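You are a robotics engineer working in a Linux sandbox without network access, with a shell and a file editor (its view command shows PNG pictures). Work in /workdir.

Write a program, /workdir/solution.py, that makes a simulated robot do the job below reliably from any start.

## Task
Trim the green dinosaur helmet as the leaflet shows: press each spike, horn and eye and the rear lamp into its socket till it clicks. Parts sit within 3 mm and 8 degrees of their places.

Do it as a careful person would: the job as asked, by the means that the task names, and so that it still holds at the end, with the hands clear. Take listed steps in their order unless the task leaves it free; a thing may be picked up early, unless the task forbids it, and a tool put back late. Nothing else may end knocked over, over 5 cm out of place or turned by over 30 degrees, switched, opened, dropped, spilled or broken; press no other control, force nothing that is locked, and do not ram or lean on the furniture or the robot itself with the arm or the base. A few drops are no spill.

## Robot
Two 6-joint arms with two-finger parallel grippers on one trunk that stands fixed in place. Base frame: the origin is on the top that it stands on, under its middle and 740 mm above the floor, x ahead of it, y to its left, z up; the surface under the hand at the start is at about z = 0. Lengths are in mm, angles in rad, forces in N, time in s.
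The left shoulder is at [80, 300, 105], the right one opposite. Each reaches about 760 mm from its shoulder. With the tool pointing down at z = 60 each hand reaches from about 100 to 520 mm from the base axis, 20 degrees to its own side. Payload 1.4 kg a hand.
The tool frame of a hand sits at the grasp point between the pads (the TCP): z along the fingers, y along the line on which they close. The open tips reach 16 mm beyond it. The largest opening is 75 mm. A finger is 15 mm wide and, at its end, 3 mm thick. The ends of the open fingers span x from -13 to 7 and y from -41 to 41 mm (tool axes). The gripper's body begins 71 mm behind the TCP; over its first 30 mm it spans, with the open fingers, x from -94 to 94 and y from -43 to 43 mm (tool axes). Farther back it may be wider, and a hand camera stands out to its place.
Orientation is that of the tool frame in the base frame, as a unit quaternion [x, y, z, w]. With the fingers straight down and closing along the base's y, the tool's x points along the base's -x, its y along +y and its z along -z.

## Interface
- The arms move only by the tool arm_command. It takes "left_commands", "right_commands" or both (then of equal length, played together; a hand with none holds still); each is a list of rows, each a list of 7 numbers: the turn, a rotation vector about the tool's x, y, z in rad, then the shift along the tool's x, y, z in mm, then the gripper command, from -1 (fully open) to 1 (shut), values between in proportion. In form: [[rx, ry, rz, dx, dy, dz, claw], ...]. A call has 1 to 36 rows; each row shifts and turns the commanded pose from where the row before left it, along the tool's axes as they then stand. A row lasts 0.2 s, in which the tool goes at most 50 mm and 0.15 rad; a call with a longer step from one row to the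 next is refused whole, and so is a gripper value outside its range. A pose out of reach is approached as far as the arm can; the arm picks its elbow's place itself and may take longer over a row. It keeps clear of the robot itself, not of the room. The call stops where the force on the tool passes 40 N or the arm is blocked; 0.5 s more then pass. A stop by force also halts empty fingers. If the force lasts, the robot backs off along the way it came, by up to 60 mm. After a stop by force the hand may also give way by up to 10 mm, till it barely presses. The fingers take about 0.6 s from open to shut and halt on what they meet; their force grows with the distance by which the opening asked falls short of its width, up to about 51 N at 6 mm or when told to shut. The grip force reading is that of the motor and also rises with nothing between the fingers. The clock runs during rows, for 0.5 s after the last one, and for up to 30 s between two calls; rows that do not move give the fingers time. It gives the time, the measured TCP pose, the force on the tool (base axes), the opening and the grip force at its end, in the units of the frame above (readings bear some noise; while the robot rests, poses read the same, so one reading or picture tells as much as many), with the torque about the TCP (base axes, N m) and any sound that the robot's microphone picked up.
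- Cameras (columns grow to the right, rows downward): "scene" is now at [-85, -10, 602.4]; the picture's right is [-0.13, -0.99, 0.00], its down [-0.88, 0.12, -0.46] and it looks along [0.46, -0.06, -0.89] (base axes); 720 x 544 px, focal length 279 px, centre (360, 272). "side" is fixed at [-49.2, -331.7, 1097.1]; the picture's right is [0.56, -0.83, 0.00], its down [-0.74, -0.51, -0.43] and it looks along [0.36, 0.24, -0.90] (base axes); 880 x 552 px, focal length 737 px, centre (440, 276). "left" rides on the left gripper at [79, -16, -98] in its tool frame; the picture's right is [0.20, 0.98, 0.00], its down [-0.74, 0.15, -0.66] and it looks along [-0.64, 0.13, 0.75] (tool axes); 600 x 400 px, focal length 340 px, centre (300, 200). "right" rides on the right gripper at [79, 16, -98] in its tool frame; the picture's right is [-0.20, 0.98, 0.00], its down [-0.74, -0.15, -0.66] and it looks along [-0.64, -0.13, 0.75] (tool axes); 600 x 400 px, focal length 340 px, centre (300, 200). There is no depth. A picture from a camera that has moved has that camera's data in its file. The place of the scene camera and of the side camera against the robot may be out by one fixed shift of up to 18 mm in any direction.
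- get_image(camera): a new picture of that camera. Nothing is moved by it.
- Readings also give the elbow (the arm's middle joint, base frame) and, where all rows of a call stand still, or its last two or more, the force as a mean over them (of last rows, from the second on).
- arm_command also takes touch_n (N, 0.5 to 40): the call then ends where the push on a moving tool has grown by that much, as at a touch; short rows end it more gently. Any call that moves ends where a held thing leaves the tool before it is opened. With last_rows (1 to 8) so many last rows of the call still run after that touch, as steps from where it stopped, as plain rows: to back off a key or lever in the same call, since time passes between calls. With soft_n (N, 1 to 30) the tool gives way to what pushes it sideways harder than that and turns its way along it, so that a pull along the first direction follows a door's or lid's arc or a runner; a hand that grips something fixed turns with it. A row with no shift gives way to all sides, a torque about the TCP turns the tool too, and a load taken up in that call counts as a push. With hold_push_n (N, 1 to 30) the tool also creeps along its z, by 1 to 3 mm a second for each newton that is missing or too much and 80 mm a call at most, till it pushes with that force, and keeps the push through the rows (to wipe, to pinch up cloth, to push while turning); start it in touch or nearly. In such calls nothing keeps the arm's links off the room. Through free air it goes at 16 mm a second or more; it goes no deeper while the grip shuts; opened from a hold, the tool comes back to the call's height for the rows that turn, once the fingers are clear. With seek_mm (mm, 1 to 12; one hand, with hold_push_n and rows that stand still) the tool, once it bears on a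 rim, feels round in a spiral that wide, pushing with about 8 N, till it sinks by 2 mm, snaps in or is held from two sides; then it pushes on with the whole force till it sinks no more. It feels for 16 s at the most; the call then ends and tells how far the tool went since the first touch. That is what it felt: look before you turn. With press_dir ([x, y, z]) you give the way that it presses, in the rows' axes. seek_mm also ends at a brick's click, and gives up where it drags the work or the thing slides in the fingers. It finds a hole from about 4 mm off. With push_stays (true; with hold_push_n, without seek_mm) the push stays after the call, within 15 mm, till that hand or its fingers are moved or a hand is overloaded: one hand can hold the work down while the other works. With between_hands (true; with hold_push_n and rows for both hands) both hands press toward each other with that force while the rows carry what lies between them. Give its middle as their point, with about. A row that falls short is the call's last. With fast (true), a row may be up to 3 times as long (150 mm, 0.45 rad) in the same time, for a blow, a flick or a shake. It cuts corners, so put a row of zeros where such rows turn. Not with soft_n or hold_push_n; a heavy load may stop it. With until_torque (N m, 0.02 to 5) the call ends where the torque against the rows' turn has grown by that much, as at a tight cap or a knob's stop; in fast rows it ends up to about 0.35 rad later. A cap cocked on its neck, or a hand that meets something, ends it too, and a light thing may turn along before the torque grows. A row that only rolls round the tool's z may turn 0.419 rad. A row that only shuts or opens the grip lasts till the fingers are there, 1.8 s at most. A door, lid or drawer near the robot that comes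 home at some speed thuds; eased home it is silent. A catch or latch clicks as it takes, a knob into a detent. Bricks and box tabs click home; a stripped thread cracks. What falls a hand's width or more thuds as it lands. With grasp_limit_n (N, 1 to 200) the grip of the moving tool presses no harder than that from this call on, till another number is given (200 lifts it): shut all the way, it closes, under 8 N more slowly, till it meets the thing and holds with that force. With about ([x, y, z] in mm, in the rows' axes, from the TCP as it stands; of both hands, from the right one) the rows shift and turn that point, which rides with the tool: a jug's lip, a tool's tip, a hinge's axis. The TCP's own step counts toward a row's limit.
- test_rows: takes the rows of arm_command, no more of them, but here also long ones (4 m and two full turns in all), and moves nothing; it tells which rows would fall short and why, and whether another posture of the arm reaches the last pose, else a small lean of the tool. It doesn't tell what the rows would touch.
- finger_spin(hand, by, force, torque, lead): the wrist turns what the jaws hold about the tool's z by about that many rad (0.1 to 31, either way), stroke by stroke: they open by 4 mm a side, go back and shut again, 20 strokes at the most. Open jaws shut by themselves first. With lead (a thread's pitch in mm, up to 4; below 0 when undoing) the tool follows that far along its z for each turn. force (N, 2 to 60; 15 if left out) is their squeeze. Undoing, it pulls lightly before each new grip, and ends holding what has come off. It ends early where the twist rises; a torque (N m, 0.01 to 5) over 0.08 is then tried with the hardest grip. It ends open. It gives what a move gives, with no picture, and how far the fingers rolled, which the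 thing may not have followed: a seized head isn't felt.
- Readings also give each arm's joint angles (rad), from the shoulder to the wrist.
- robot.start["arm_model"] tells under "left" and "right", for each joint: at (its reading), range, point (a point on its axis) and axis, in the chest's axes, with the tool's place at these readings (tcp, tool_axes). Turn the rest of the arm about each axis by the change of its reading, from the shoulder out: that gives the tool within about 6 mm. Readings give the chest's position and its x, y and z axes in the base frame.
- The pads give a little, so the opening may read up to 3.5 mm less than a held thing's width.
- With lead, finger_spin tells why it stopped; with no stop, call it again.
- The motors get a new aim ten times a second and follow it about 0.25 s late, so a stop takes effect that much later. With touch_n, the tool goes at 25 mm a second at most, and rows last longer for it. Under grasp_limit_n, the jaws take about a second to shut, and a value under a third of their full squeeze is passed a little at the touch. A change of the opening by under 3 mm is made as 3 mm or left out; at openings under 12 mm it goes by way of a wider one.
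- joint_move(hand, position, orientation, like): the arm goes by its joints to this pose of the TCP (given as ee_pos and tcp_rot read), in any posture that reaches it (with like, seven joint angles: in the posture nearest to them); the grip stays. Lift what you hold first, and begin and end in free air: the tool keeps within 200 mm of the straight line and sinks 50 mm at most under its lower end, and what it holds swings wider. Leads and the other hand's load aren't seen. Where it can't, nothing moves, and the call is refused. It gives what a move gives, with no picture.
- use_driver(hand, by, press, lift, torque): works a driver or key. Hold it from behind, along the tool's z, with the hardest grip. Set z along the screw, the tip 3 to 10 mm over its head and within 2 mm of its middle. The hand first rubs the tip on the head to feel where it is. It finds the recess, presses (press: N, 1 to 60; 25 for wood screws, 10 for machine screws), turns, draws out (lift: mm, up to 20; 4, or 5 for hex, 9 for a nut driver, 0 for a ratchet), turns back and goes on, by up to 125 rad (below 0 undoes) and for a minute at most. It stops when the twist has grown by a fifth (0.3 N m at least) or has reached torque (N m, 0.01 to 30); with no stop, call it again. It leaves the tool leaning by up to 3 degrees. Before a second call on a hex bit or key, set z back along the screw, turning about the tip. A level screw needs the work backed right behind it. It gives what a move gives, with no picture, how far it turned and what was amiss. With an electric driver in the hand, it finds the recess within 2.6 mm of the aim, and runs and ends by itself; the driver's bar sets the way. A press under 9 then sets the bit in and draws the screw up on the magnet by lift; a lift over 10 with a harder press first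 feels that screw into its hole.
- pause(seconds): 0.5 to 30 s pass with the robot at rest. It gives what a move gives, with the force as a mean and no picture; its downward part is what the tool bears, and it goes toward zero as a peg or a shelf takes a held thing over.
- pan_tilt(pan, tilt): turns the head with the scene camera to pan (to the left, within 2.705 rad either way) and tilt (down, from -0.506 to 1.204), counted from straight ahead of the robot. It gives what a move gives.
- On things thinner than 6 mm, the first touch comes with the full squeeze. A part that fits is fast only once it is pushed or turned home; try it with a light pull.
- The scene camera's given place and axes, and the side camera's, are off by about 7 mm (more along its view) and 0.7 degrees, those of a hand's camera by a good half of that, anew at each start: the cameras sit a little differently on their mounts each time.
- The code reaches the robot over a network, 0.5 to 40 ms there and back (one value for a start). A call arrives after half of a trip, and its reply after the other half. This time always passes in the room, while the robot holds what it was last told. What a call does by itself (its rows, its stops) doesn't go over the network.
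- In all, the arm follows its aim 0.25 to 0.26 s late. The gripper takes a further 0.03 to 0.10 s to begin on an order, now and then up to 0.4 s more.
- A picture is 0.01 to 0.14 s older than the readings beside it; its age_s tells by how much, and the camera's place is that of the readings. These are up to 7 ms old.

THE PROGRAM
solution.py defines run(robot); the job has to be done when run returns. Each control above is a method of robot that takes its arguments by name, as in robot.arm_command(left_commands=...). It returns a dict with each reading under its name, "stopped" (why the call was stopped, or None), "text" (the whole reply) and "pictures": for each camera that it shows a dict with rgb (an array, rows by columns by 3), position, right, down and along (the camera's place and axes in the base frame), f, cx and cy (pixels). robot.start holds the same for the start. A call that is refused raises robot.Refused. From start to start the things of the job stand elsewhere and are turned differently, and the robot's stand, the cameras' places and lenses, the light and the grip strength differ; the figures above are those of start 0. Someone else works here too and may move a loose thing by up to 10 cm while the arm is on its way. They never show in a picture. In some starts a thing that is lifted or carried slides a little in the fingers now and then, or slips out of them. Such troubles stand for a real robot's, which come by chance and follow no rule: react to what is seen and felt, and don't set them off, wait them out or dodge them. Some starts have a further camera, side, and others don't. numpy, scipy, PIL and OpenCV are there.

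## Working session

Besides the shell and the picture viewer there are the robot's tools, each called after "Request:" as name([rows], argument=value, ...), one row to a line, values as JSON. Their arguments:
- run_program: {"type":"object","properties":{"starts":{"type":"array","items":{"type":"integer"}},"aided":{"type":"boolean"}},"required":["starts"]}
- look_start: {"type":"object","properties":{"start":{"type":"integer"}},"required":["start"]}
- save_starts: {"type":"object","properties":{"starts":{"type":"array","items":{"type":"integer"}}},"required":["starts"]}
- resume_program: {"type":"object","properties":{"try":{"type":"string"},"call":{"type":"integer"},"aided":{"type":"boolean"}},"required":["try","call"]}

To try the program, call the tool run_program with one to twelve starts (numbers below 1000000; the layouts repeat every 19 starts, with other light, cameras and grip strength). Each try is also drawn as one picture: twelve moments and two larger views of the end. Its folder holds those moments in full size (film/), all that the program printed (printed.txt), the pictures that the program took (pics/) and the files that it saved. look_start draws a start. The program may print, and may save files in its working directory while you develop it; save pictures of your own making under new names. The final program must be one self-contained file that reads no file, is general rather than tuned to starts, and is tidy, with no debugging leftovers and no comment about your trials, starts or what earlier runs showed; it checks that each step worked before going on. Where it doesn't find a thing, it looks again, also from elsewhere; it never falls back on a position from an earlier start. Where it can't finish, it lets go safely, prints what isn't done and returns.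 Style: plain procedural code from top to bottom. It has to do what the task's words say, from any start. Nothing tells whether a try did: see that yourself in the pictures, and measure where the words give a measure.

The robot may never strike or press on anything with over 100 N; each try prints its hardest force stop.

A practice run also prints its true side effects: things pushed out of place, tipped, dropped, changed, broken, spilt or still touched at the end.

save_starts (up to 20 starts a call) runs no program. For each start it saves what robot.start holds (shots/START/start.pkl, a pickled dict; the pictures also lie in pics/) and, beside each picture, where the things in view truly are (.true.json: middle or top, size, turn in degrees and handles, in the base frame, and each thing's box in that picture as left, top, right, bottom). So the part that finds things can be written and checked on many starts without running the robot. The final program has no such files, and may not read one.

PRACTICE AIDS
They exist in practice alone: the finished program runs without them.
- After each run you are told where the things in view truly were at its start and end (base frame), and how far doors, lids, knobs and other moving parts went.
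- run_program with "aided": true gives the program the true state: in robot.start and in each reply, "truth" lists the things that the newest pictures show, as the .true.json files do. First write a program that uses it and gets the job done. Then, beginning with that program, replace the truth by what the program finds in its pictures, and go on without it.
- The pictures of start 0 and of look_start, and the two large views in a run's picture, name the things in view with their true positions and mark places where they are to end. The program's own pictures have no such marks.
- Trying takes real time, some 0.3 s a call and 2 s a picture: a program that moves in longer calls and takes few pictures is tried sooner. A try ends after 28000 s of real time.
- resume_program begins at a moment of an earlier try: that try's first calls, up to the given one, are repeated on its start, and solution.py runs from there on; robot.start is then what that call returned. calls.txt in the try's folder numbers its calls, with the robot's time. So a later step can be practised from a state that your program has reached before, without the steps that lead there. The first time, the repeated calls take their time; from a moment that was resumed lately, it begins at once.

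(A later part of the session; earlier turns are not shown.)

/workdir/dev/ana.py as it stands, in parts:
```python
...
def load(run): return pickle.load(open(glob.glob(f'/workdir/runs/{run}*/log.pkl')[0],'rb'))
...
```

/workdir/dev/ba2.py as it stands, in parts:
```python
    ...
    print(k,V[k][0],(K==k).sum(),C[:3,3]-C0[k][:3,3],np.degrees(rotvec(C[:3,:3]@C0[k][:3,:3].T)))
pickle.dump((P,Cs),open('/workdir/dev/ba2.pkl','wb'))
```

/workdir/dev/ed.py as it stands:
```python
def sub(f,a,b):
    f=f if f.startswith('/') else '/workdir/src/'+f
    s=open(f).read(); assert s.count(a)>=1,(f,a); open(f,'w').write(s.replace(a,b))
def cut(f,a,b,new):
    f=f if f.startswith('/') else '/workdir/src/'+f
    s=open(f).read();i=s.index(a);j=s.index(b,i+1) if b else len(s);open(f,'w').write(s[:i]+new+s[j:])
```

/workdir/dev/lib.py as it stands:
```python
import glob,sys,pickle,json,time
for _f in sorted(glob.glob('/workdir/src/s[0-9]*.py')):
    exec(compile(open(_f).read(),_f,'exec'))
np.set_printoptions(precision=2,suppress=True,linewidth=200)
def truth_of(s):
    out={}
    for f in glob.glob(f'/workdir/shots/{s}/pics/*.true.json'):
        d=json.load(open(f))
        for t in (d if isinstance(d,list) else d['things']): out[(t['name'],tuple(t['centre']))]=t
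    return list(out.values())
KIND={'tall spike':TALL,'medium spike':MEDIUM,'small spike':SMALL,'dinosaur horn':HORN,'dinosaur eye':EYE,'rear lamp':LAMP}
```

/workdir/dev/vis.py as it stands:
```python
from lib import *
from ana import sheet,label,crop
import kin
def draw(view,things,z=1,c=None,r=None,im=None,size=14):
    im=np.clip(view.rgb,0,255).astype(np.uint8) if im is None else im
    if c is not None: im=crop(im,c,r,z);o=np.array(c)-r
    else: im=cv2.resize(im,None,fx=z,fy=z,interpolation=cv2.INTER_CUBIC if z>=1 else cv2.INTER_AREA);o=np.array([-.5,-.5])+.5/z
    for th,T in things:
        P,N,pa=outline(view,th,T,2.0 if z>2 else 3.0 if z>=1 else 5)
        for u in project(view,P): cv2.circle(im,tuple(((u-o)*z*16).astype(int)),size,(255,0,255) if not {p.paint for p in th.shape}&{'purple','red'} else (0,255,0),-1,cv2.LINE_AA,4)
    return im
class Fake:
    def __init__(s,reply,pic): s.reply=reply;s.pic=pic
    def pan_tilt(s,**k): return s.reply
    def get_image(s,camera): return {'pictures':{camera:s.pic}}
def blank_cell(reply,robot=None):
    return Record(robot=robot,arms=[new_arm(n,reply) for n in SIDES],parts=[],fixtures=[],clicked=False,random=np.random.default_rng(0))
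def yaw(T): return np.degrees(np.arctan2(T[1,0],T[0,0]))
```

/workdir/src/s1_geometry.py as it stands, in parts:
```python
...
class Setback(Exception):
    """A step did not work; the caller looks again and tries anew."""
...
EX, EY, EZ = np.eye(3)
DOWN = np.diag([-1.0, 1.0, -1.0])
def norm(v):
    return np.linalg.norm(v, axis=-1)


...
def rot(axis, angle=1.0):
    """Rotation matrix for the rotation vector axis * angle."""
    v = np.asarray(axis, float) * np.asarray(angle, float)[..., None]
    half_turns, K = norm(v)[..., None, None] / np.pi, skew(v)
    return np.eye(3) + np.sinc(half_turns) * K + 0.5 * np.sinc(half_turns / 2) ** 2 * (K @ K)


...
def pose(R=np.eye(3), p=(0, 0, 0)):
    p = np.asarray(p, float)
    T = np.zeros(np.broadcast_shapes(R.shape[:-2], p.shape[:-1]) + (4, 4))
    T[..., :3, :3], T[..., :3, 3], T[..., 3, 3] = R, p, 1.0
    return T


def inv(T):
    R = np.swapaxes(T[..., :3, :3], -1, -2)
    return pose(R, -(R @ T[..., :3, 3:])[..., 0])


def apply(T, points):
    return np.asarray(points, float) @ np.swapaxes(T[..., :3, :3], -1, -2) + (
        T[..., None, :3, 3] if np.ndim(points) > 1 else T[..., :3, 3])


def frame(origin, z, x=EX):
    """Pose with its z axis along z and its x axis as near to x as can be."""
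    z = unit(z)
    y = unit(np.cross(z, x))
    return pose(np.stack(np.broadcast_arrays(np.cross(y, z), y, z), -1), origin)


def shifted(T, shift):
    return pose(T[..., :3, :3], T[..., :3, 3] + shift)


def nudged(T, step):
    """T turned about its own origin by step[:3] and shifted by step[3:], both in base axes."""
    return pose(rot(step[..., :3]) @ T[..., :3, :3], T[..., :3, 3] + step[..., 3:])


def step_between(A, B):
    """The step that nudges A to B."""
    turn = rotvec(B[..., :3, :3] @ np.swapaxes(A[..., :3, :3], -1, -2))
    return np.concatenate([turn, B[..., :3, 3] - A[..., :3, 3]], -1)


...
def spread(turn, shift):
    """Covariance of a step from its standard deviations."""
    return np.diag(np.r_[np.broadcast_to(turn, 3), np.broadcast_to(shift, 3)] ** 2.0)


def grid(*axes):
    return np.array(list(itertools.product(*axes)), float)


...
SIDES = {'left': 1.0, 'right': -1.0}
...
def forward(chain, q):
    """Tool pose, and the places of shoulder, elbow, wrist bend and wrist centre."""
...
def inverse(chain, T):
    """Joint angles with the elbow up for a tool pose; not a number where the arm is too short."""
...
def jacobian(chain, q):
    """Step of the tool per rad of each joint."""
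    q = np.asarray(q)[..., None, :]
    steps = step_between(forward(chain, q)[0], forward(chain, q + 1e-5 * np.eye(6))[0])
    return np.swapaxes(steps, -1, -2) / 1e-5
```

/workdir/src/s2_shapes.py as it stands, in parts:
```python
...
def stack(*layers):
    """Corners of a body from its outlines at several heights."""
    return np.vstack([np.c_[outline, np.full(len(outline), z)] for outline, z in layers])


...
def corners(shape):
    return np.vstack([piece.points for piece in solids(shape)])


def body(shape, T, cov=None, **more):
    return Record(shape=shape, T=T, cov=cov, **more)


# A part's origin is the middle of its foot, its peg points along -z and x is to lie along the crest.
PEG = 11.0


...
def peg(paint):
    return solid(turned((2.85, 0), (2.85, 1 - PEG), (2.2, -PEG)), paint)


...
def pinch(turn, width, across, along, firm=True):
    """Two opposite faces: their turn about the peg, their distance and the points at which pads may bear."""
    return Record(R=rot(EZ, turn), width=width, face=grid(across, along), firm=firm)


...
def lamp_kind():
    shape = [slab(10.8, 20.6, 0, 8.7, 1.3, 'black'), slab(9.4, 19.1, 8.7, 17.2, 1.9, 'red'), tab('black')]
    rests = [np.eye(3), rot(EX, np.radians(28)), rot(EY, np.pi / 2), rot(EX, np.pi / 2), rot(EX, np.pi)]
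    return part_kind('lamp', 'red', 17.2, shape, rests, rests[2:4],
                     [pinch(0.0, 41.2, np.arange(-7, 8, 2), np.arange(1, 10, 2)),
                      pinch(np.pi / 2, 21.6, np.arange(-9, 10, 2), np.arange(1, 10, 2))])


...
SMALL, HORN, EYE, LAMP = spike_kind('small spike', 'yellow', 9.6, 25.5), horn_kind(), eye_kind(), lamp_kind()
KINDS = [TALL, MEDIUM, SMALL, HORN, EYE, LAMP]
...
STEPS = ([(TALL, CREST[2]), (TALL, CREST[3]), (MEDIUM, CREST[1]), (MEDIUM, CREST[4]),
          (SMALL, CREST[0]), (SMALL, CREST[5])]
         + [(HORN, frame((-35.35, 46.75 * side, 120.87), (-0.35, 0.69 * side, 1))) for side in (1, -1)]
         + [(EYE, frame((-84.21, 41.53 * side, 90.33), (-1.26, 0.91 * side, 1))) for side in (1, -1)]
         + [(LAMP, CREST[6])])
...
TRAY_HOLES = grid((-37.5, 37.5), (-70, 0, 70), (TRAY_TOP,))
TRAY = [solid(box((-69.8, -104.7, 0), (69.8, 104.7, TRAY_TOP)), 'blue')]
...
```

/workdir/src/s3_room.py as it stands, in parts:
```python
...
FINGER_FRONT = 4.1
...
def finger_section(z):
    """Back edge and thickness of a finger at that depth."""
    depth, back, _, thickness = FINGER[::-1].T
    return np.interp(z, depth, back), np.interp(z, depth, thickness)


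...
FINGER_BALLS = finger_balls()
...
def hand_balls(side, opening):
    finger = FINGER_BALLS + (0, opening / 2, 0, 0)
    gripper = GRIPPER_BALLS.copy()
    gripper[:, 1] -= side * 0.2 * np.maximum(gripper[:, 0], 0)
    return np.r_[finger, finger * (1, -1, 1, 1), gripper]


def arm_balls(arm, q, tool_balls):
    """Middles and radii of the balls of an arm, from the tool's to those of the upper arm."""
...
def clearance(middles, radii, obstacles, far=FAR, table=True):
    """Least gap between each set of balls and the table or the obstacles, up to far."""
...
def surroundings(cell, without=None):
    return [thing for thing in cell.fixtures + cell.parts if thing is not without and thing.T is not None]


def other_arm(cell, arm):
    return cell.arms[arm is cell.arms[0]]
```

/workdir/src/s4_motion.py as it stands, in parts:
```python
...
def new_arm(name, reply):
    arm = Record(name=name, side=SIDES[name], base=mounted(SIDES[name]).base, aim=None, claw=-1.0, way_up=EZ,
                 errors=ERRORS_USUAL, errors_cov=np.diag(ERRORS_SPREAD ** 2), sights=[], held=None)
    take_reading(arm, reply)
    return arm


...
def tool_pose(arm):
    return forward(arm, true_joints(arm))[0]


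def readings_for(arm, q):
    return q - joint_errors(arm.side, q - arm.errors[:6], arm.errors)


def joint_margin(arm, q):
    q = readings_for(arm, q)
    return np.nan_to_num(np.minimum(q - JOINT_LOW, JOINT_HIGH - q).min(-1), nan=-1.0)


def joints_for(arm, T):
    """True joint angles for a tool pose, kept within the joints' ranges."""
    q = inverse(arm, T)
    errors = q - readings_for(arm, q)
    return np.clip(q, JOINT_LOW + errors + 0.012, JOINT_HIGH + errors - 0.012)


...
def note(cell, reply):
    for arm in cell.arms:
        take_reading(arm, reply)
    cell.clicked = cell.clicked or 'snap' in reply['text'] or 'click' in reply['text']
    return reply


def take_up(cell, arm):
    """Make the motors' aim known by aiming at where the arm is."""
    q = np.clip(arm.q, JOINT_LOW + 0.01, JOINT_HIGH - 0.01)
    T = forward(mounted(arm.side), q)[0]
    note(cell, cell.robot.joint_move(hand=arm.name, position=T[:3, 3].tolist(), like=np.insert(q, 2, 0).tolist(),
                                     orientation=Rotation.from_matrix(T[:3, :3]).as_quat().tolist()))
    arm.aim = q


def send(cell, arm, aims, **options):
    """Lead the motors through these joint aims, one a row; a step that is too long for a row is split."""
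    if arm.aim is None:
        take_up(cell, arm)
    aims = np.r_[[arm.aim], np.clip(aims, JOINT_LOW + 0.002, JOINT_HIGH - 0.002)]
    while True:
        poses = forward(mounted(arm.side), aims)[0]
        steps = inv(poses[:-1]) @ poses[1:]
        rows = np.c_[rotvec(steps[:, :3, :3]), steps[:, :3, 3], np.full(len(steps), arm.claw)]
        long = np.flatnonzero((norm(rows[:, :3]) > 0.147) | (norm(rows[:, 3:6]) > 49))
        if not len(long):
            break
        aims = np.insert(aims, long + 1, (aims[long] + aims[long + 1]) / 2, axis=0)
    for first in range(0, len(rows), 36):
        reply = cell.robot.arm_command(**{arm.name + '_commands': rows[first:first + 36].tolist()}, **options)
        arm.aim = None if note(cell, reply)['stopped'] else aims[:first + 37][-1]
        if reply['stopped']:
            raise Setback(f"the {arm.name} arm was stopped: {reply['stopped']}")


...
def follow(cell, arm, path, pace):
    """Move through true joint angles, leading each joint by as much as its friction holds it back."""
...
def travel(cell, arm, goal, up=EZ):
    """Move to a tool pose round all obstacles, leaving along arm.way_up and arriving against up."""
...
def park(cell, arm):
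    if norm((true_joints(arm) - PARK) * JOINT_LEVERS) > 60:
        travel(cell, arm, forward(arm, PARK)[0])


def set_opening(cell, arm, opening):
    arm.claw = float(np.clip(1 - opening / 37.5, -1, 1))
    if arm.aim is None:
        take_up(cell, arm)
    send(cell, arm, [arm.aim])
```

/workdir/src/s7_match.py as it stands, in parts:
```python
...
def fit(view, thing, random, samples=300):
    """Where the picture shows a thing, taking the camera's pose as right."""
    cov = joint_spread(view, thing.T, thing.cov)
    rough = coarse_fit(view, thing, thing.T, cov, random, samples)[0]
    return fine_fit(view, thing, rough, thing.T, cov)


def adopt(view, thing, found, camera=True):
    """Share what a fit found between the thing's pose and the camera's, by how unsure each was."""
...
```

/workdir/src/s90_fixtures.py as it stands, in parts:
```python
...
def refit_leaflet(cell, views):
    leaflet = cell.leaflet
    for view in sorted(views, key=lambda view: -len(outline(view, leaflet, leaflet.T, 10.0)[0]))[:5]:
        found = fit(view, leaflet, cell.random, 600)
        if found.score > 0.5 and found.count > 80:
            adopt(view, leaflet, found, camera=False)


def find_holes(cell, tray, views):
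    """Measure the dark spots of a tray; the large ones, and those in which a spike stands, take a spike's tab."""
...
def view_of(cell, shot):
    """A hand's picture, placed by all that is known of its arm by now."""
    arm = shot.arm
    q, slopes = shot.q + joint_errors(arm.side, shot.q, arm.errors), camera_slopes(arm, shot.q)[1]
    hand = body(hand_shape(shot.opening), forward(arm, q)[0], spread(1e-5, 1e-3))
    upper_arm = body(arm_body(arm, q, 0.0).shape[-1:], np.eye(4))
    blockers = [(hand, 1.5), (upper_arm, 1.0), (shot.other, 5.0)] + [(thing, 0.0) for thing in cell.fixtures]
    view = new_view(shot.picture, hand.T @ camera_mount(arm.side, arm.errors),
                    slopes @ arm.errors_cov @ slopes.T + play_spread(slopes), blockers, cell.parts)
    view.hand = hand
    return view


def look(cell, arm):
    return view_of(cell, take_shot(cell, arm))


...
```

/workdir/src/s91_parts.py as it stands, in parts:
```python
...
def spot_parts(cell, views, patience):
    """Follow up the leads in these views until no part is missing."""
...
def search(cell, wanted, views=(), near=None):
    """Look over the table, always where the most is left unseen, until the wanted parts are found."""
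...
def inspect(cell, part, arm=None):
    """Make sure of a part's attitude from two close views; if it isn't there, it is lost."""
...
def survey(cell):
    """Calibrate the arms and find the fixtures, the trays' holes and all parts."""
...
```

```bash
cd /workdir; cat > src/s5_plan.py <<'EOF'


# ---------------------------------------------------------------- grips and regrips
# A grip is a tool pose in the part's frame. A station is a place where a part rests: a socket, a hole of a tray
# or a spot on the table. A part that can't go straight to its socket is gripped anew at stations on the way.

JOINT_STIFFNESS = np.array([80.0, 80.0, 80.0, 40.0, 10.0, 10.0]) * 1000
FINGER_GAP, HOVER, PUSH = 3.5, 24.0, 22.0
PITCHES = np.radians(np.r_[np.arange(-60, 91, 5), np.arange(100, 300, 10)])


def pad_cost(face, local):
    """How poorly a pad covers a face whose points lie like that in the tool's frame."""
    x, _, z = local.T
    inside = (z > 0) & (z < 15) & (x < FINGER_FRONT - 0.5) & (x > np.maximum(finger_section(z)[0], -13) + 0.5)
    share = inside.sum() / min(len(face), 44)
    return 2.5 * max(1 - share, 0) + abs(face[inside, 0].mean()) / 5 if share > 0.5 else np.inf


def grips_of(kind):
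    """Grips all round each closing axis; a positive pitch swings the camera toward the peg."""
    grips, asides = [], np.arange(-10, 7, 2)
    for faces, pitch, depth in itertools.product(kind.pinches, PITCHES, np.arange(2, 24, 2.5)):
        R, points = rot(EY, -pitch) @ DOWN, np.insert(faces.face, 1, 0, axis=1)
        local = (points - points.mean(0)) @ R
        costs = [pad_cost(faces.face, local + (aside, 0, depth)) + abs(aside + 2) / 50 for aside in asides]
        if min(costs) < np.inf:
            T = pose(faces.R) @ pose(R, points.mean(0) - R @ (asides[np.argmin(costs)], 0, depth))
            grips.append((T, faces.width, min(costs), pitch, faces.firm))
    return Record(**dict(zip(('T', 'width', 'cost', 'pitch', 'firm'), map(np.array, zip(*grips)))))


def resting(kind, R, place):
    """Pose of a part that rests in that attitude on a level surface, its middle over the place."""
    middle = R @ (0, 0, (kind.height - PEG) / 2)
    return pose(R, place - np.array([middle[0], middle[1], (corners(kind.shape) @ R[2]).min()]))


def push_angles(arm, q, point, force):
    """How far the joints have to be asked beyond q to press at that point with that force."""
    moment = np.cross(point - forward(arm, q)[0][..., :3, 3], force)
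    wrench = np.concatenate([moment, np.broadcast_to(force, moment.shape)], -1)
    return (wrench[..., None, :] @ jacobian(arm, q))[..., 0, :] / JOINT_STIFFNESS


def grip_balls(arm, width, gap=FINGER_GAP):
    """The hand with its fingers both open and shut on that width."""
    return np.r_[hand_balls(arm.side, width + 2 * gap), hand_balls(arm.side, width)[:2 * len(FINGER_BALLS)]]


def station(kind, T, holder=None, up=EZ, toll=0.0, socket=None):
    turns = 24 if kind.round else 2
    return Record(poses=T @ pose(rot(EZ, np.arange(turns) * 2 * np.pi / turns)), holder=holder, up=up, toll=toll,
                  socket=socket)


def station_costs(arm, grips, chosen, stations, obstacles):
    """Cost of each chosen grip at each station and in each of its equivalent poses; infinite where it can't be."""
    poses, up = np.array([s.poses for s in stations]), np.array([s.up for s in stations])
    costs = np.full((len(stations), len(grips.T), poses.shape[1]), np.inf, np.float32)
    lowest = grips.T[chosen] @ np.array([(84, 0, -105, 1), (-82, 0, -60, 1), (1.5, 0, 15, 1), (0, 0, -1, 0)]).T
    index = np.argwhere((np.einsum('spi,gik->sgpk', poses[..., 2, :], lowest) > (21, 15, 1, -0.2)).all(-1))
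    index[:, 1] = np.flatnonzero(chosen)[index[:, 1]]
    tools = poses[index[:, 0], index[:, 2]] @ grips.T[index[:, 1]]
    q = np.stack([inverse(arm, tools), inverse(arm, shifted(tools, HOVER * up[index[:, 0]]))], 1)
    margin = joint_margin(arm, q).min(1) + grips.leeway[index[:, 1]] / 100
    for width in np.unique(grips.width):
        keep = np.flatnonzero((margin > 0.03) & (grips.width[index[:, 1]] == width))
        balls, gap = grip_balls(arm, width), np.full(len(keep), 6.0)
        for level in (0, 1):
            gap = np.minimum(gap, clearance(*arm_balls(arm, q[keep, level], balls), obstacles, far=6.0))
            free = gap + grips.leeway[index[keep, 1]] > 0
            keep, gap = keep[free], gap[free]
        slack, joints = margin[keep], q[keep, 0]
        if stations[0].socket is not None and len(keep):
            pressed = joints + push_angles(arm, joints, poses[0, 0, :3, 3], -PUSH * up[0])
            slack = np.minimum(slack, joint_margin(arm, pressed) + 0.03)
        cost = 0.8 * (1 - gap / 6) ** 2 + 1.5 * np.maximum(1 - slack / 0.2, 0) ** 2
        cost += 0.3 * (joints[:, 4] - np.pi / 2) ** 2 + np.maximum(1.0 - joints[:, 2], 0)
        costs[tuple(index[keep].T)] = np.where(slack > 0.02, cost, np.inf)
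    return costs


def hole_stations(cell, part):
    """The free large holes of the trays, with the part turned in several ways."""
    others = [other.T[:3, 3] for other in cell.parts if other is not part and other.T is not None] + [(0, 0, 0)]
    yaws = [0.0] if part.kind.round else np.arange(12) * np.pi / 12
    return [station(part.kind, tray.T @ pose(rot(EZ, yaw), hole), tray, toll=2.0)
            for tray in cell.trays for hole in tray.holes for yaw in yaws
            if norm(others - apply(tray.T, hole)).min() > 35]


def table_stations(cell, part):
    """Open spots on the table, with the part lying in several directions."""
    spots, obstacles = grid(np.arange(140, 520, 20), np.arange(-640, 420, 20), (0,)), surroundings(cell, part)
    room = np.min([clearance(spots[:, None] + z * EZ, 0.0, obstacles, far=90, table=False) for z in (8, 150)], 0)
    favourites = np.array([(190, 0), (190, -140), (200, 130), (330, 300), (500, 100), (230, -560), (480, -100)])
    chosen = np.unique(np.argmax(room - 0.25 * norm(spots[:, :2] - favourites[:, None]), 1))
    return [station(part.kind, resting(part.kind, rot(EZ, yaw) @ R, spot), toll=4.0 if part.kind.round else 2.5)
            for spot in spots[chosen[room[chosen] > 50]] for R in part.kind.lying for yaw in np.arange(12) * np.pi / 6]


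def grips_for(cell, part, obstacles):
    """A part's grips and, for each arm, what they cost to take now; after setbacks the choice is varied."""
    if part.kind.grips is None:
        part.kind.grips = grips_of(part.kind)
    grips = Record(**{name: values.copy() for name, values in vars(part.kind.grips).items()})
    grips.cost += cell.random.uniform(0, 0.5 * min(cell.setbacks, 4), len(grips.T))
    grips.leeway, start = np.zeros(len(grips.T)), station(part.kind, part.T)
    first = np.full((2, len(grips.T), len(start.poses)), np.inf)
    for a, arm in enumerate(cell.arms):
        if arm.held is part:
            grips.T[arm.grip], grips.leeway[arm.grip], first[a, arm.grip] = inv(arm.in_hand), 2.0, 0.0
        elif other_arm(cell, arm).held is not part:
            first[a] = station_costs(arm, grips, grips.cost < np.inf, [start], obstacles)[0]
    return grips, start, first


def plan_transfer(cell, part, socket, ignored=()):
    """The first leg of the cheapest way to bring a part into the socket or, with none, to any free station."""
    obstacles = [thing for thing in surroundings(cell, part) if not any(thing is other for other in ignored)]
    grips, start, first = grips_for(cell, part, obstacles)
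    if first.min() == np.inf:
        return None
    tiers = [(lambda: hole_stations(cell, part), abs(grips.pitch) < 1.1, 7.0),
             (lambda: table_stations(cell, part), grips.cost < np.inf, np.inf)]
    if socket is not None:
        goal = station(part.kind, seat_of(cell, socket), cell.helmet, seat_of(cell, socket)[:3, 2], socket=socket)
        tiers.insert(0, (lambda: [goal], grips.firm, 3.0))
    stations, costs = [], np.zeros((2, 0) + first.shape[1:], np.float32)
    for more, chosen, good_enough in tiers:
        new = more()
        if not new:
            continue
        stations += new
        costs = np.concatenate([costs, [station_costs(arm, grips, chosen, new, obstacles) for arm in cell.arms]], 1)
        best, tolls = costs.min(-1), np.array([s.toll for s in stations])
        final = np.array([s.socket is socket for s in stations])
        best[:, final] += 0 if socket is None else 0.6 * (grips.pitch - 0.45) ** 2 + grips.cost
        remaining = np.where(final, tolls, np.inf)
        for _ in range(3):
            onward = (best + remaining[:, None]).min(1) + grips.cost
            remaining = tolls + np.where(final, 0, (best + onward[:, None]).min((0, 2)))
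        total = best + remaining[:, None] + (first.min(-1) + grips.cost)[:, None]
        if total.min() < good_enough:
            a, s, g = np.unravel_index(total.argmin(), total.shape)
            return Record(part=part, arm=cell.arms[a], grip=g, cost=total.min(), station=stations[s],
                          start=start.poses[first[a, g].argmin()], goal=stations[s].poses[costs[a, s, g].argmin()])
    return None


def seat_of(cell, socket):
    return cell.helmet.T @ socket.T @ pose(p=SEAT * EZ)
EOF
cat > src/s92_handle.py <<'EOF'


# ---------------------------------------------------------------- picking up and putting in

HELD_SPREAD = spread((0.015, 0.06, 0.015), (2.0, 0.3, 2.0))


def glide(cell, arm, goal, pace=6.0):
    """Move straight to a tool pose that is near."""
    T = tool_pose(arm)
    path = joints_for(arm, nudged(T, np.linspace(0, 1, 9)[1:, None] * step_between(T, goal)))
    if np.isnan(path).any():
        raise Setback('a pose is out of reach')
    follow(cell, arm, path, pace)


def anchor(cell, arm, view, thing):
    """Fit a thing in a close view and shift the arm's foot so that the hand stands to it as it is seen to."""
    before, found = view.C, fit(view, thing, cell.random, 700)
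    if found.score < 0.42 or found.count < 25:
        return False
    adopt(view, thing, found)
    correction = view.C @ inv(before)
    arm.base, view.hand.T = correction @ arm.base, correction @ view.hand.T
    return True


def close_look(cell, arm, fixtures):
    """A view that is placed by those of the fixtures that it shows; whether the first is among them."""
    view = look(cell, arm)
    view.cov = view.cov + spread(0.008, 2.0)
    return view, [anchor(cell, arm, view, body(thing.shape, thing.T, spread(0.001, 0.3), stands_for=thing))
                  for thing in fixtures][:1] == [True]


def between_pads(arm, in_hand):
    """The nearest pose in the hand that the pads allow: they square a part up, but it may slide along them."""
    planned = inv(arm.held.kind.grips.T[arm.grip])
    return nudged(planned, step_between(planned, in_hand) * (0, 1, 0, 1, 0, 1))


def see_held(cell, arm, view):
    """Measure how the part sits in the hand."""
    part, turn = arm.held, block_diag(*[view.hand.T[:3, :3]] * 2)
    own = Record(**{**vars(view), 'cov': spread(0.002, 0.4)})
    for doubt in (1.0, 3.0):
        part.T, part.cov = view.hand.T @ between_pads(arm, arm.in_hand), doubt ** 2 * turn @ HELD_SPREAD @ turn.T
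        found = fit(own, part, cell.random, 800)
        if found.score > 0.5:
            part.T, arm.in_hand = found.T, inv(view.hand.T) @ found.T
            return
    if found.count > 40 and found.score < 0.3:
        raise Setback(f'the {part.kind.name} does not sit in the hand as it should')


def check_hold(arm):
    if not -4.5 < arm.opening - arm.held.kind.grips.width[arm.grip] < 2.0:
        raise Setback(f'the {arm.name} hand does not hold the {arm.held.kind.name} squarely')


def widest_opening(cell, arm, part, tool, width):
    """As much room for the part as its neighbours leave."""
    q, obstacles = joints_for(arm, tool), surroundings(cell, part)
    gaps = [gap for gap in (8.0, 6.5, 5.0) if clearance(*arm_balls(arm, q, grip_balls(arm, width, gap)), obstacles) > 2]
    return width + 2 * max(gaps + [FINGER_GAP])


def pick(cell, plan):
    arm, part, grips = plan.arm, plan.part, plan.part.kind.grips
    part.T, grip, width = plan.start, grips.T[plan.grip], grips.width[plan.grip]
    park(cell, other_arm(cell, arm))
    arm.claw = claw_for(widest_opening(cell, arm, part, part.T @ grip, width))
    travel(cell, arm, shifted(part.T @ grip, HOVER * EZ))
    part.cov = spread((0.025, 0.025, 0.06), (2.5, 2.5, 0.7))
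    for height in (10.0, 0.0):
        if not anchor(cell, arm, close_look(cell, arm, [])[0], part):
            part.checked = False
            raise Setback(f'the {part.kind.name} is not where it was')
        glide(cell, arm, shifted(part.T @ grip, height * EZ))
    in_hand = inv(tool_pose(arm)) @ part.T
    set_opening(cell, arm, 0.0)
    arm.held, arm.grip, part.checked = part, plan.grip, False
    arm.in_hand = between_pads(arm, in_hand)
    check_hold(arm)
    glide(cell, arm, shifted(tool_pose(arm), HOVER * EZ), 8.0)
    check_hold(arm)
    see_held(cell, arm, look(cell, arm))


def peg_end(arm, goal):
    """Where the end of the held part's peg is, in the frame of its goal."""
    return apply(inv(goal) @ tool_pose(arm) @ arm.in_hand, -PEG * EZ)


def bring_peg(cell, arm, goal, place, pace=5.0):
    glide(cell, arm, goal @ pose(p=np.asarray(place) + PEG * EZ) @ inv(arm.in_hand), pace)


def line_up(cell, arm, holder, goal, height):
    view, seen = close_look(cell, arm, [holder])
    if not seen:
        raise Setback('the place for the part is not seen clearly')
    check_hold(arm)
    see_held(cell, arm, view)
    bring_peg(cell, arm, goal, height * EZ)


def enter(cell, arm, holder, goal):
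    """Lower the peg into its hole. Where it lands on the rim the hole is not, so the next try aims elsewhere."""
    line_up(cell, arm, holder, goal, 6.0)
    line_up(cell, arm, holder, goal, 2.0)
    spots = grid(*[np.arange(-4, 4.1, 0.5)] * 2, (0,))
    chance, near = np.exp(-0.5 * (norm(spots) / 1.4) ** 2), np.exp(-0.5 * (norm(spots[:, None] - spots) / 1.1) ** 2)
    bias = np.zeros(3)
    for _ in range(9):
        aim = spots[np.argmax(near @ chance)]
        bring_peg(cell, arm, goal, aim - bias - 7.5 * EZ, 4.0)
        reached = peg_end(arm, goal)
        if reached[2] < -4.2:
            return
        chance *= 1 - 0.9 * np.exp(-0.5 * (norm(spots[:, :2] - reached[:2]) / 1.1) ** 2)
        bring_peg(cell, arm, goal, reached * (1, 1, 0) + 6.0 * EZ)
        bring_peg(cell, arm, goal, spots[np.argmax(near @ chance)] + 2.0 * EZ)
    bring_peg(cell, arm, goal, 10.0 * EZ)
    raise Setback('the peg did not find its hole')


def push(cell, arm, T, point, up, forces):
    """From the tool pose T, press against up with more and more force until something clicks; then ease off."""
    q, cell.clicked = joints_for(arm, T), False
    free = arm.aim + readings_for(arm, q) - arm.q
    for force in forces:
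        send(cell, arm, np.linspace(arm.aim, free + push_angles(arm, q, point, -force * up), 4)[1:])
        if cell.clicked:
            break
    send(cell, arm, np.linspace(arm.aim, free, 4)[1:])
    return cell.clicked


def let_go(cell, arm, up):
    """Open the hand and draw it off the part."""
    part, tool = arm.held, tool_pose(arm)
    part.T, part.cov = tool @ arm.in_hand, RESTING_SPREAD
    set_opening(cell, arm, widest_opening(cell, arm, part, tool, max(arm.opening + 1, part.kind.grips.width[arm.grip])))
    arm.held = None
    glide(cell, arm, shifted(tool, HOVER * up))


def deliver(cell, plan):
    arm, part, goal, holder, up = plan.arm, plan.part, plan.goal, plan.station.holder, plan.station.up
    travel(cell, arm, shifted(goal, HOVER * up) @ inv(arm.in_hand), up)
    if holder is None:
        see_held(cell, arm, close_look(cell, arm, cell.trays + [cell.helmet])[0])
        glide(cell, arm, shifted(goal, 4.0 * EZ) @ inv(arm.in_hand))
        glide(cell, arm, shifted(goal, -3.0 * EZ) @ inv(arm.in_hand), 3.0)
        let_go(cell, arm, up)
        return
    enter(cell, arm, holder, goal)
    seated = shifted(tool_pose(arm), -(peg_end(arm, goal)[2] + PEG) * up)
    if plan.station.socket is None:
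        glide(cell, arm, shifted(seated, -1.5 * up), 3.0)
        let_go(cell, arm, up)
        part.T, part.checked = goal, True
        return
    clicked = push(cell, arm, seated, goal[:3, 3], up, (8, 14, 18, 22, 26, 30))
    let_go(cell, arm, up)
    part.T, part.socket, part.clicked = goal, plan.station.socket, clicked
EOF
cat > src/s93_job.py <<'EOF'


# ---------------------------------------------------------------- the job

def open_sockets(cell, kind):
    return [socket for socket in cell.sockets
            if socket.kind is kind and not any(part.socket is socket for part in cell.parts)]


def loose_parts(cell, kind=None):
    return [part for part in cell.parts if part.socket is None and kind in (None, part.kind)]


def next_pair(cell, kind):
    """The part to fit next and its socket, from the pairing that is the cheapest in all."""
    parts, sockets = loose_parts(cell, kind), open_sockets(cell, kind)
    held = [arm.held for arm in cell.arms]
    if any(part.T is None for part in parts):
        search(cell, parts, near=[part.last_place for part in parts if part.T is None][0])
    if any(part.T is None for part in parts):
        raise Setback(f'a {kind.name} was not found')
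    if len(parts) == 1:
        return parts[0], sockets[0]
    costs = np.array([[getattr(plan_transfer(cell, part, socket), 'cost', 40.0) for socket in sockets] for part in parts])
    costs -= 100 * np.array([[any(part is other for other in held)] for part in parts])
    pairs = [(0, 0), (1, 1)] if costs[0, 0] + costs[1, 1] < costs[0, 1] + costs[1, 0] else [(0, 1), (1, 0)]
    p, s = min(pairs, key=lambda pair: costs[pair])
    return parts[p], sockets[s]


def move_part(cell, part, socket):
    """Bring a part one station nearer to its socket or, with none, out of the way."""
    if all(arm.held is not part for arm in cell.arms):
        if not part.checked:
            inspect(cell, part)
        plan = plan_transfer(cell, part, socket)
        if plan is None:
            raise Setback(f'no way to grip the {part.kind.name}')
        pick(cell, plan)
    plan = plan_transfer(cell, part, socket) or plan_transfer(cell, part, None)
    if plan is None:
        raise Setback(f'nowhere to put the {part.kind.name}')
    deliver(cell, plan)


def recover(cell):
    """After a setback: give up a part that is gone from the hand or held askew."""
    for arm in cell.arms:
        if arm.held is not None:
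            try:
                check_hold(arm)
            except Setback:
                let_go(cell, arm, arm.way_up)


def fit_kind(cell, kind):
    cell.setbacks = 0
    while open_sockets(cell, kind) and cell.setbacks < 6:
        try:
            recover(cell)
            part, socket = next_pair(cell, kind)
            for _ in range(5):
                if part.socket is None:
                    move_part(cell, part, socket)
            cell.setbacks += part.socket is None
        except Setback as setback:
            print('Trying again:', setback)
            cell.setbacks += 1


def run(robot):
    cell = Record(robot=robot, arms=[new_arm(name, robot.start) for name in SIDES], fixtures=[], clicked=False,
                  setbacks=0, random=np.random.default_rng(0), sockets=[Record(kind=kind, T=T) for kind, T in STEPS],
                  parts=[body(kind.shape, None, kind=kind, socket=None, last_place=None) for kind, _ in STEPS])
    survey(cell)
    for kind in KINDS:
        fit_kind(cell, kind)
    for arm in cell.arms:
        park(cell, arm)
EOF
cat > /tmp/e.py <<'EOF'
import sys;sys.path.insert(0,'/workdir/dev')
from ed import *
sub('s2_shapes.py',"PEG = 11.0\n","PEG, SEAT = 11.0, 1.0\n")
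sub('s4_motion.py','''def set_opening(cell, arm, opening):
    arm.claw = float(np.clip(1 - opening / 37.5, -1, 1))
''','''def claw_for(opening):
    return float(np.clip(1 - opening / 37.5, -1, 1))


def set_opening(cell, arm, opening):
    arm.claw = claw_for(opening)
''')
sub('s90_fixtures.py',"    view.hand = hand\n","    view.hand = hand\n    if arm.held is not None:\n        arm.held.T = hand.T @ arm.in_hand\n")
sub('s4_motion.py','''def take_up(cell, arm):''','''def call(cell, control, **arguments):
    try:
        return note(cell, getattr(cell.robot, control)(**arguments))
    except cell.robot.Refused as refusal:
        raise Setback(f'{control} was refused: {refusal}') from None


def take_up(cell, arm):''')
sub('s4_motion.py','''    note(cell, cell.robot.joint_move(hand=arm.name, position=T[:3, 3].tolist(), like=np.insert(q, 2, 0).tolist(),
                                     orientation=Rotation.from_matrix(T[:3, :3]).as_quat().tolist()))
''','''    call(cell, 'joint_move', hand=arm.name, position=T[:3, 3].tolist(), like=np.insert(q, 2, 0).tolist(),
         orientation=Rotation.from_matrix(T[:3, :3]).as_quat().tolist())
''')
sub('s4_motion.py','''        reply = cell.robot.arm_command(**{arm.name + '_commands': rows[first:first + 36].tolist()}, **options)
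        arm.aim = None if note(cell, reply)['stopped'] else aims[:first + 37][-1]
''','''        reply = call(cell, 'arm_command', **{arm.name + '_commands': rows[first:first + 36].tolist()}, **options)
        arm.aim = None if reply['stopped'] else aims[:first + 37][-1]
''')
EOF
python /tmp/e.py; cat > dev/plan1.py <<'EOF'
from vis import *
import lib
def desc(cell,p):
    if p is None: return 'NONE'
    g=p.part.kind.grips;st=p.station
    return f"{p.arm.name[0]} w{g.width[p.grip]:.0f} p{np.degrees(g.pitch[p.grip]):.0f} c{g.cost[p.grip]:.1f} ->{'S' if st.socket else 'H' if st.holder else 'T'} {p.cost:.1f}"
def simulate(cell,s):
    cell.setbacks=0;cell.sockets=[Record(kind=k,T=T) for k,T in STEPS];cell.robot=None
    for p in cell.parts: p.kind=[k for k in KINDS if k.name==p.kind.name][0];p.last_place=None
    for kind in KINDS:
        while open_sockets(cell,kind):
            t0=time.time();part,socket=next_pair(cell,kind);out=[f'{s} {kind.name[:6]:6s} ({part.T[0,3]:.0f},{part.T[1,3]:.0f}) t{np.degrees(np.arccos(np.clip(part.T[2,2],-1,1))):.0f}']
            for _ in range(5):
                p=plan_transfer(cell,part,socket);out.append(desc(cell,p))
                if p is None: break
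                part.T=p.goal
                if p.station.socket: break
            part.T,part.socket=seat_of(cell,socket),socket
            print(' | '.join(out),f'{time.time()-t0:.1f}s')
if __name__=='__main__':
  for s in map(int,sys.argv[1:]):
    cell,shots,marks,truth=pickle.load(open(f'/tmp/c010_{s}.pkl','rb'))
    cell.parts+=[body(k.shape,None,kind=k,socket=None) for k,_ in STEPS]
    for t in cell.trays: t.holes=TRAY_HOLES;t.shape=TRAY
    V=[view_of(cell,shots[i]) for i in sorted(shots)[:22]]
    refit_leaflet(cell,V);spot_parts(cell,V,14)
    for t in cell.trays: find_holes(cell,t,V)
    simulate(cell,s)
EOF
cd dev; (OMP_NUM_THREADS=1 python plan1.py 1 > /tmp/o1.txt 2>&1 &  OMP_NUM_THREADS=1 python plan1.py 13 > /tmp/o2.txt 2>&1; wait); cat /tmp/o1.txt /tmp/o2.txt
```

```text
1 tall s (408,77) t1 | r w12 p25 c0.0 ->S 0.1 0.5s
1 tall s (330,-461) t1 | r w12 p15 c0.0 ->S 0.1 0.1s
1 medium (387,309) t91 | NONE 14.0s
1 medium (136,-382) t89 | NONE 3.5s
1 small  (387,-265) t88 | NONE 6.7s
1 small  (181,183) t90 | NONE 3.1s
1 horn   (457,111) t1 | r w19 p40 c0.0 ->S 1.3 2.3s
1 horn   (388,-539) t91 | r w19 p75 c0.0 ->S 3.0 0.4s
1 eye    (259,-559) t2 | r w27 p0 c0.0 ->S 0.4 2.6s
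1 eye    (539,-13) t1 | l w27 p30 c0.0 ->S 0.6 0.5s
1 lamp   (110,-38) t1 | NONE 4.1s
13 tall s (333,-455) t0 | r w12 p15 c0.0 ->S 0.1 0.5s
13 tall s (407,83) t1 | r w12 p25 c0.0 ->S 0.1 0.1s
13 medium (197,197) t90 | NONE 13.0s
13 medium (484,-532) t89 | NONE 3.2s
13 small  (183,58) t91 | NONE 11.6s
13 small  (473,-418) t90 | NONE 2.8s
13 horn   (392,291) t89 | l w19 p55 c0.0 ->S 1.6 14.2s
13 horn   (371,-255) t89 | r w19 p270 c0.2 ->T 6.9 | r w19 p55 c0.4 ->S 1.9 6.8s
13 eye    (459,182) t1 | l w27 p0 c0.0 ->S 0.4 2.0s
13 eye    (333,-249) t1 | r w27 p25 c0.0 ->S 0.8 0.3s
13 lamp   (122,101) t1 | NONE 3.1s
```

```bash
cd /workdir; cat > /tmp/e.py <<'EOF'
import sys;sys.path.insert(0,'/workdir/dev')
from ed import *
cut('s5_plan.py',"def pad_cost(","def resting(",'''def pad_cost(faces, local):
    """How poorly a pad covers a face whose points lie like that in the tool's frame."""
    x, _, z = local.T
    inside = (z > 0) & (z < 16) & (x < FINGER_FRONT) & (x > np.maximum(finger_section(z)[0], -13))
    share = inside.sum() / min(len(x), 44)
    if share < (0.45 if faces.firm else 0.33):
        return np.inf
    return 2.5 * max(1 - share, 0) + abs(faces.face[inside, 0].mean()) / 5


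def grips_of(kind):
    """Grips all round each closing axis; a positive pitch swings the camera toward the peg."""
    grips, asides = [], np.arange(-10, 9, 1.5)
    for faces, pitch, depth in itertools.product(kind.pinches, PITCHES, np.arange(2, 24, 2.5)):
        R, points = rot(EY, -pitch) @ DOWN, np.insert(faces.face, 1, 0, axis=1)
        shifts = grid(asides, (0,), (depth,))
        tools = pose(faces.R) @ pose(R, points.mean(0) - shifts @ R.T)
        costs = np.array([pad_cost(faces, (points - points.mean(0)) @ R + shift) for shift in shifts])
        costs += abs(asides + 2) / 50
        above_foot = (apply(tools, FINGER_BALLS[:, :3])[..., 2] - FINGER_BALLS[:, 3]).min(1) > 0.4
        for k in {costs.argmin(), np.argmin(costs + 9 * ~above_foot)}:
            if costs[k] < np.inf:
                grips.append((tools[k], faces.width, costs[k], pitch, faces.firm))
    return Record(**dict(zip(('T', 'width', 'cost', 'pitch', 'firm'), map(np.array, zip(*grips)))))


''')
sub('s2_shapes.py',"pinch(0.0, 41.2, np.arange(-7, 8, 2), np.arange(1, 10, 2))","pinch(0.0, 41.2, np.arange(-7, 8, 2), np.arange(2, 9, 2))")
sub('s2_shapes.py',"pinch(np.pi / 2, 21.6, np.arange(-9, 10, 2), np.arange(1, 10, 2))","pinch(np.pi / 2, 21.6, np.arange(-7, 8, 2), np.arange(2, 9, 2))")
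EOF
python /tmp/e.py; cd dev; (OMP_NUM_THREADS=1 python plan1.py 1 > /tmp/o1.txt 2>&1 &  OMP_NUM_THREADS=1 python plan1.py 13 > /tmp/o2.txt 2>&1; wait); cat /tmp/o1.txt /tmp/o2.txt; python -c "
from lib import *
for k in KINDS:
    g=grips_of(k);print(k.name,len(g.T))
g=grips_of(SMALL)
for i in np.flatnonzero((g.width>20)&(abs(abs(np.degrees(g.pitch))-50)<6)): print(round(np.degrees(g.pitch[i])),g.cost[i].round(1),(apply(g.T[i],FINGER_BALLS[:,:3])[:,2]-FINGER_BALLS[:,3]).min().round(1),(6-abs(apply(g.T[i],FINGER_BALLS[:3,:3])[:,1])).round(1),end=' | ')
" | cut -c1-2500
```

```text
1 tall s (330,-461) t1 | r w12 p20 c0.0 ->S 0.1 0.7s
1 tall s (408,77) t1 | r w12 p25 c0.0 ->S 0.1 0.1s
1 medium (387,309) t91 | l w27 p90 c1.2 ->T 9.5 | r w27 p-45 c2.0 ->H 5.2 | r w12 p5 c0.0 ->S 0.2 19.6s
1 medium (136,-382) t89 | r w27 p240 c1.3 ->T 10.5 | l w27 p55 c2.3 ->H 5.4 | r w12 p40 c0.1 ->S 0.2 6.2s
1 small  (181,183) t90 | l w27 p90 c1.2 ->T 9.6 | l w27 p55 c2.2 ->H 5.5 | l w12 p10 c0.0 ->S 0.2 14.3s
1 small  (387,-265) t88 | NONE 0.0s
1 horn   (457,111) t1 | l w19 p0 c0.0 ->S 0.4 2.1s
1 horn   (388,-539) t91 | r w19 p80 c0.0 ->S 2.0 0.3s
1 eye    (259,-559) t2 | r w27 p0 c0.0 ->S 0.4 2.5s
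1 eye    (539,-13) t1 | l w27 p30 c0.3 ->S 0.6 0.5s
1 lamp   (110,-38) t1 | r w22 p50 c0.2 ->T 7.0 | l w22 p85 c1.0 ->S 3.5 7.0s
13 tall s (333,-455) t0 | r w12 p20 c0.0 ->S 0.1 0.7s
13 tall s (407,83) t1 | r w12 p25 c0.0 ->S 0.2 0.1s
13 medium (484,-532) t89 | r w27 p-45 c2.0 ->H 5.4 | r w12 p10 c0.0 ->S 0.2 14.9s
13 medium (197,197) t90 | l w27 p270 c1.2 ->T 9.4 | r w27 p-45 c2.0 ->H 5.2 | r w12 p40 c0.1 ->S 0.2 5.9s
13 small  (183,58) t91 | l w27 p90 c1.2 ->T 9.9 | l w27 p55 c2.2 ->H 5.8 | r w12 p55 c0.1 ->S 0.5 20.2s
13 small  (473,-418) t90 | r w27 p90 c1.2 ->T 9.9 | r w27 p55 c2.2 ->H 5.5 | l w12 p10 c0.0 ->S 0.2 7.8s
13 horn   (392,291) t89 | l w19 p70 c0.0 ->S 1.1 18.8s
13 horn   (371,-255) t89 | r w19 p270 c0.2 ->T 5.6 | l w19 p60 c0.0 ->S 1.0 10.0s
13 eye    (459,182) t1 | l w27 p0 c0.0 ->S 0.4 2.7s
13 eye    (333,-249) t1 | r w27 p25 c0.0 ->S 0.8 0.6s
13 lamp   (122,101) t1 | l w22 p-40 c0.2 ->T 6.5 | l w22 p85 c1.0 ->S 3.5 6.3s
tall spike 933
medium spike 932
small spike 918
horn 370
eye 369
lamp 652
-55 0.9 -34.6 [-8.1 -5.1 -2.2] | -55 0.4 -33.2 [-6.1 -3.1 -0.1] | -55 0.0 -31.7 [-4.  -1.   1.9] | -55 0.0 -30.3 [-2.  1.  4.] | -55 0.5 -28.9 [0.1 3.1 6. ] | -55 1.2 -27.4 [2.1 5.1 3.9] | -55 2.2 -27.2 [5. 4. 1.] | -50 1.1 -26.9 [-7.8 -4.5 -1.2] | -50 0.4 -25.3 [-5.9 -2.6  0.7] | -50 0.0 -23.7 [-4.  -0.7  2.7] | -50 0.0 -22.1 [-2.1  1.2  4.6] | -50 0.4 -20.5 [-0.2  3.2  5.5] | -50 1.1 -18.9 [1.7 5.1 3.6] | -50 2.2 -18.4 [4.6 4.  0.7] | -45 1.1 -19.1 [-7.4 -3.8 -0.1] | -45 0.4 -17.4 [-5.7 -2.   1.6] | -45 0.0 -15.6 [-3.9 -0.2  3.4] | -45 0.0 -13.8 [-2.1  1.5  5.2] | -45 0.4 -12.1 [-0.4  3.3  5.1] | -45 1.1 -10.3 [1.4 5.1 3.3] | -45 2.3 -8.5 [3.2 5.2 1.5] | 45 1.1 -10.3 [ 1.1 -2.6 -6.3] | 45 0.4 -8.6 [ 2.8 -0.8 -4.5] | 45 0.0 -6.8 [ 4.6  0.9 -2.7] | 45 0.0 -5.0 [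 5.6  2.7 -1. ] | 45 1.9 1.0 [ 3.9  0.2 -3.4] | 45 0.4 -3.3 [3.9 4.5 0.8] | 45 1.2 -0.4 [3.2 5.2 1.5] | 45 1.3 0.6 [4.2 4.1 0.5] | 45 2.3 0.3 [0.3 4.  4.3] | 45 2.3 1.3 [1.4 5.1 3.3] | 50 1.1 -9.8 [-0.1 -3.4 -6.7] | 50 0.4 -8.2 [ 1.8 -1.5 -4.8] | 50 0.0 -6.6 [ 3.7  0.4 -2.9] | 50 2.2 0.7 [ 0.8 -2.5 -5.8] | 50 0.0 -5.0 [ 5.7  2.3 -1. ] | 50 1.6 1.2 [ 3.7  0.4 -2.9] | 50 0.4 -3.4 [4.4 4.2 0.9] | 50 1.2 -0.7 [3.5 5.2 1.9] | 50 1.3 0.5 [4.4 4.2 0.9] | 50 2.1 -0.2 [0.6 3.9 4.7] | 50 2.2 0.9 [1.6 4.9 3.8] | 55 0.9 -9.3 [-1.2 -4.2 -7.1] | 55 0.4 -7.8 [ 0.9 -2.1 -5.1] | 55 0.0 -6.4 [ 2.9 -0.1 -3. ] | 55 2.1 1.2 [ 0.6 -2.3 -5.3] | 55 0.0 -5.0 [ 4.9  2.  -1. ] | 55 1.5 1.4 [ 3.6  0.6 -2.4] | 55 0.5 -3.5 [5.  4.  1.1] | 55 1.7 1.6 [5.5 3.5 0.5] | 55 1.2 -2.1 [3.  5.9 3.1] | 55 2.1 -0.7 [0.9 3.9 5.1] | 55 2.2 0.6 [1.8 4.7 4.3] | 
```

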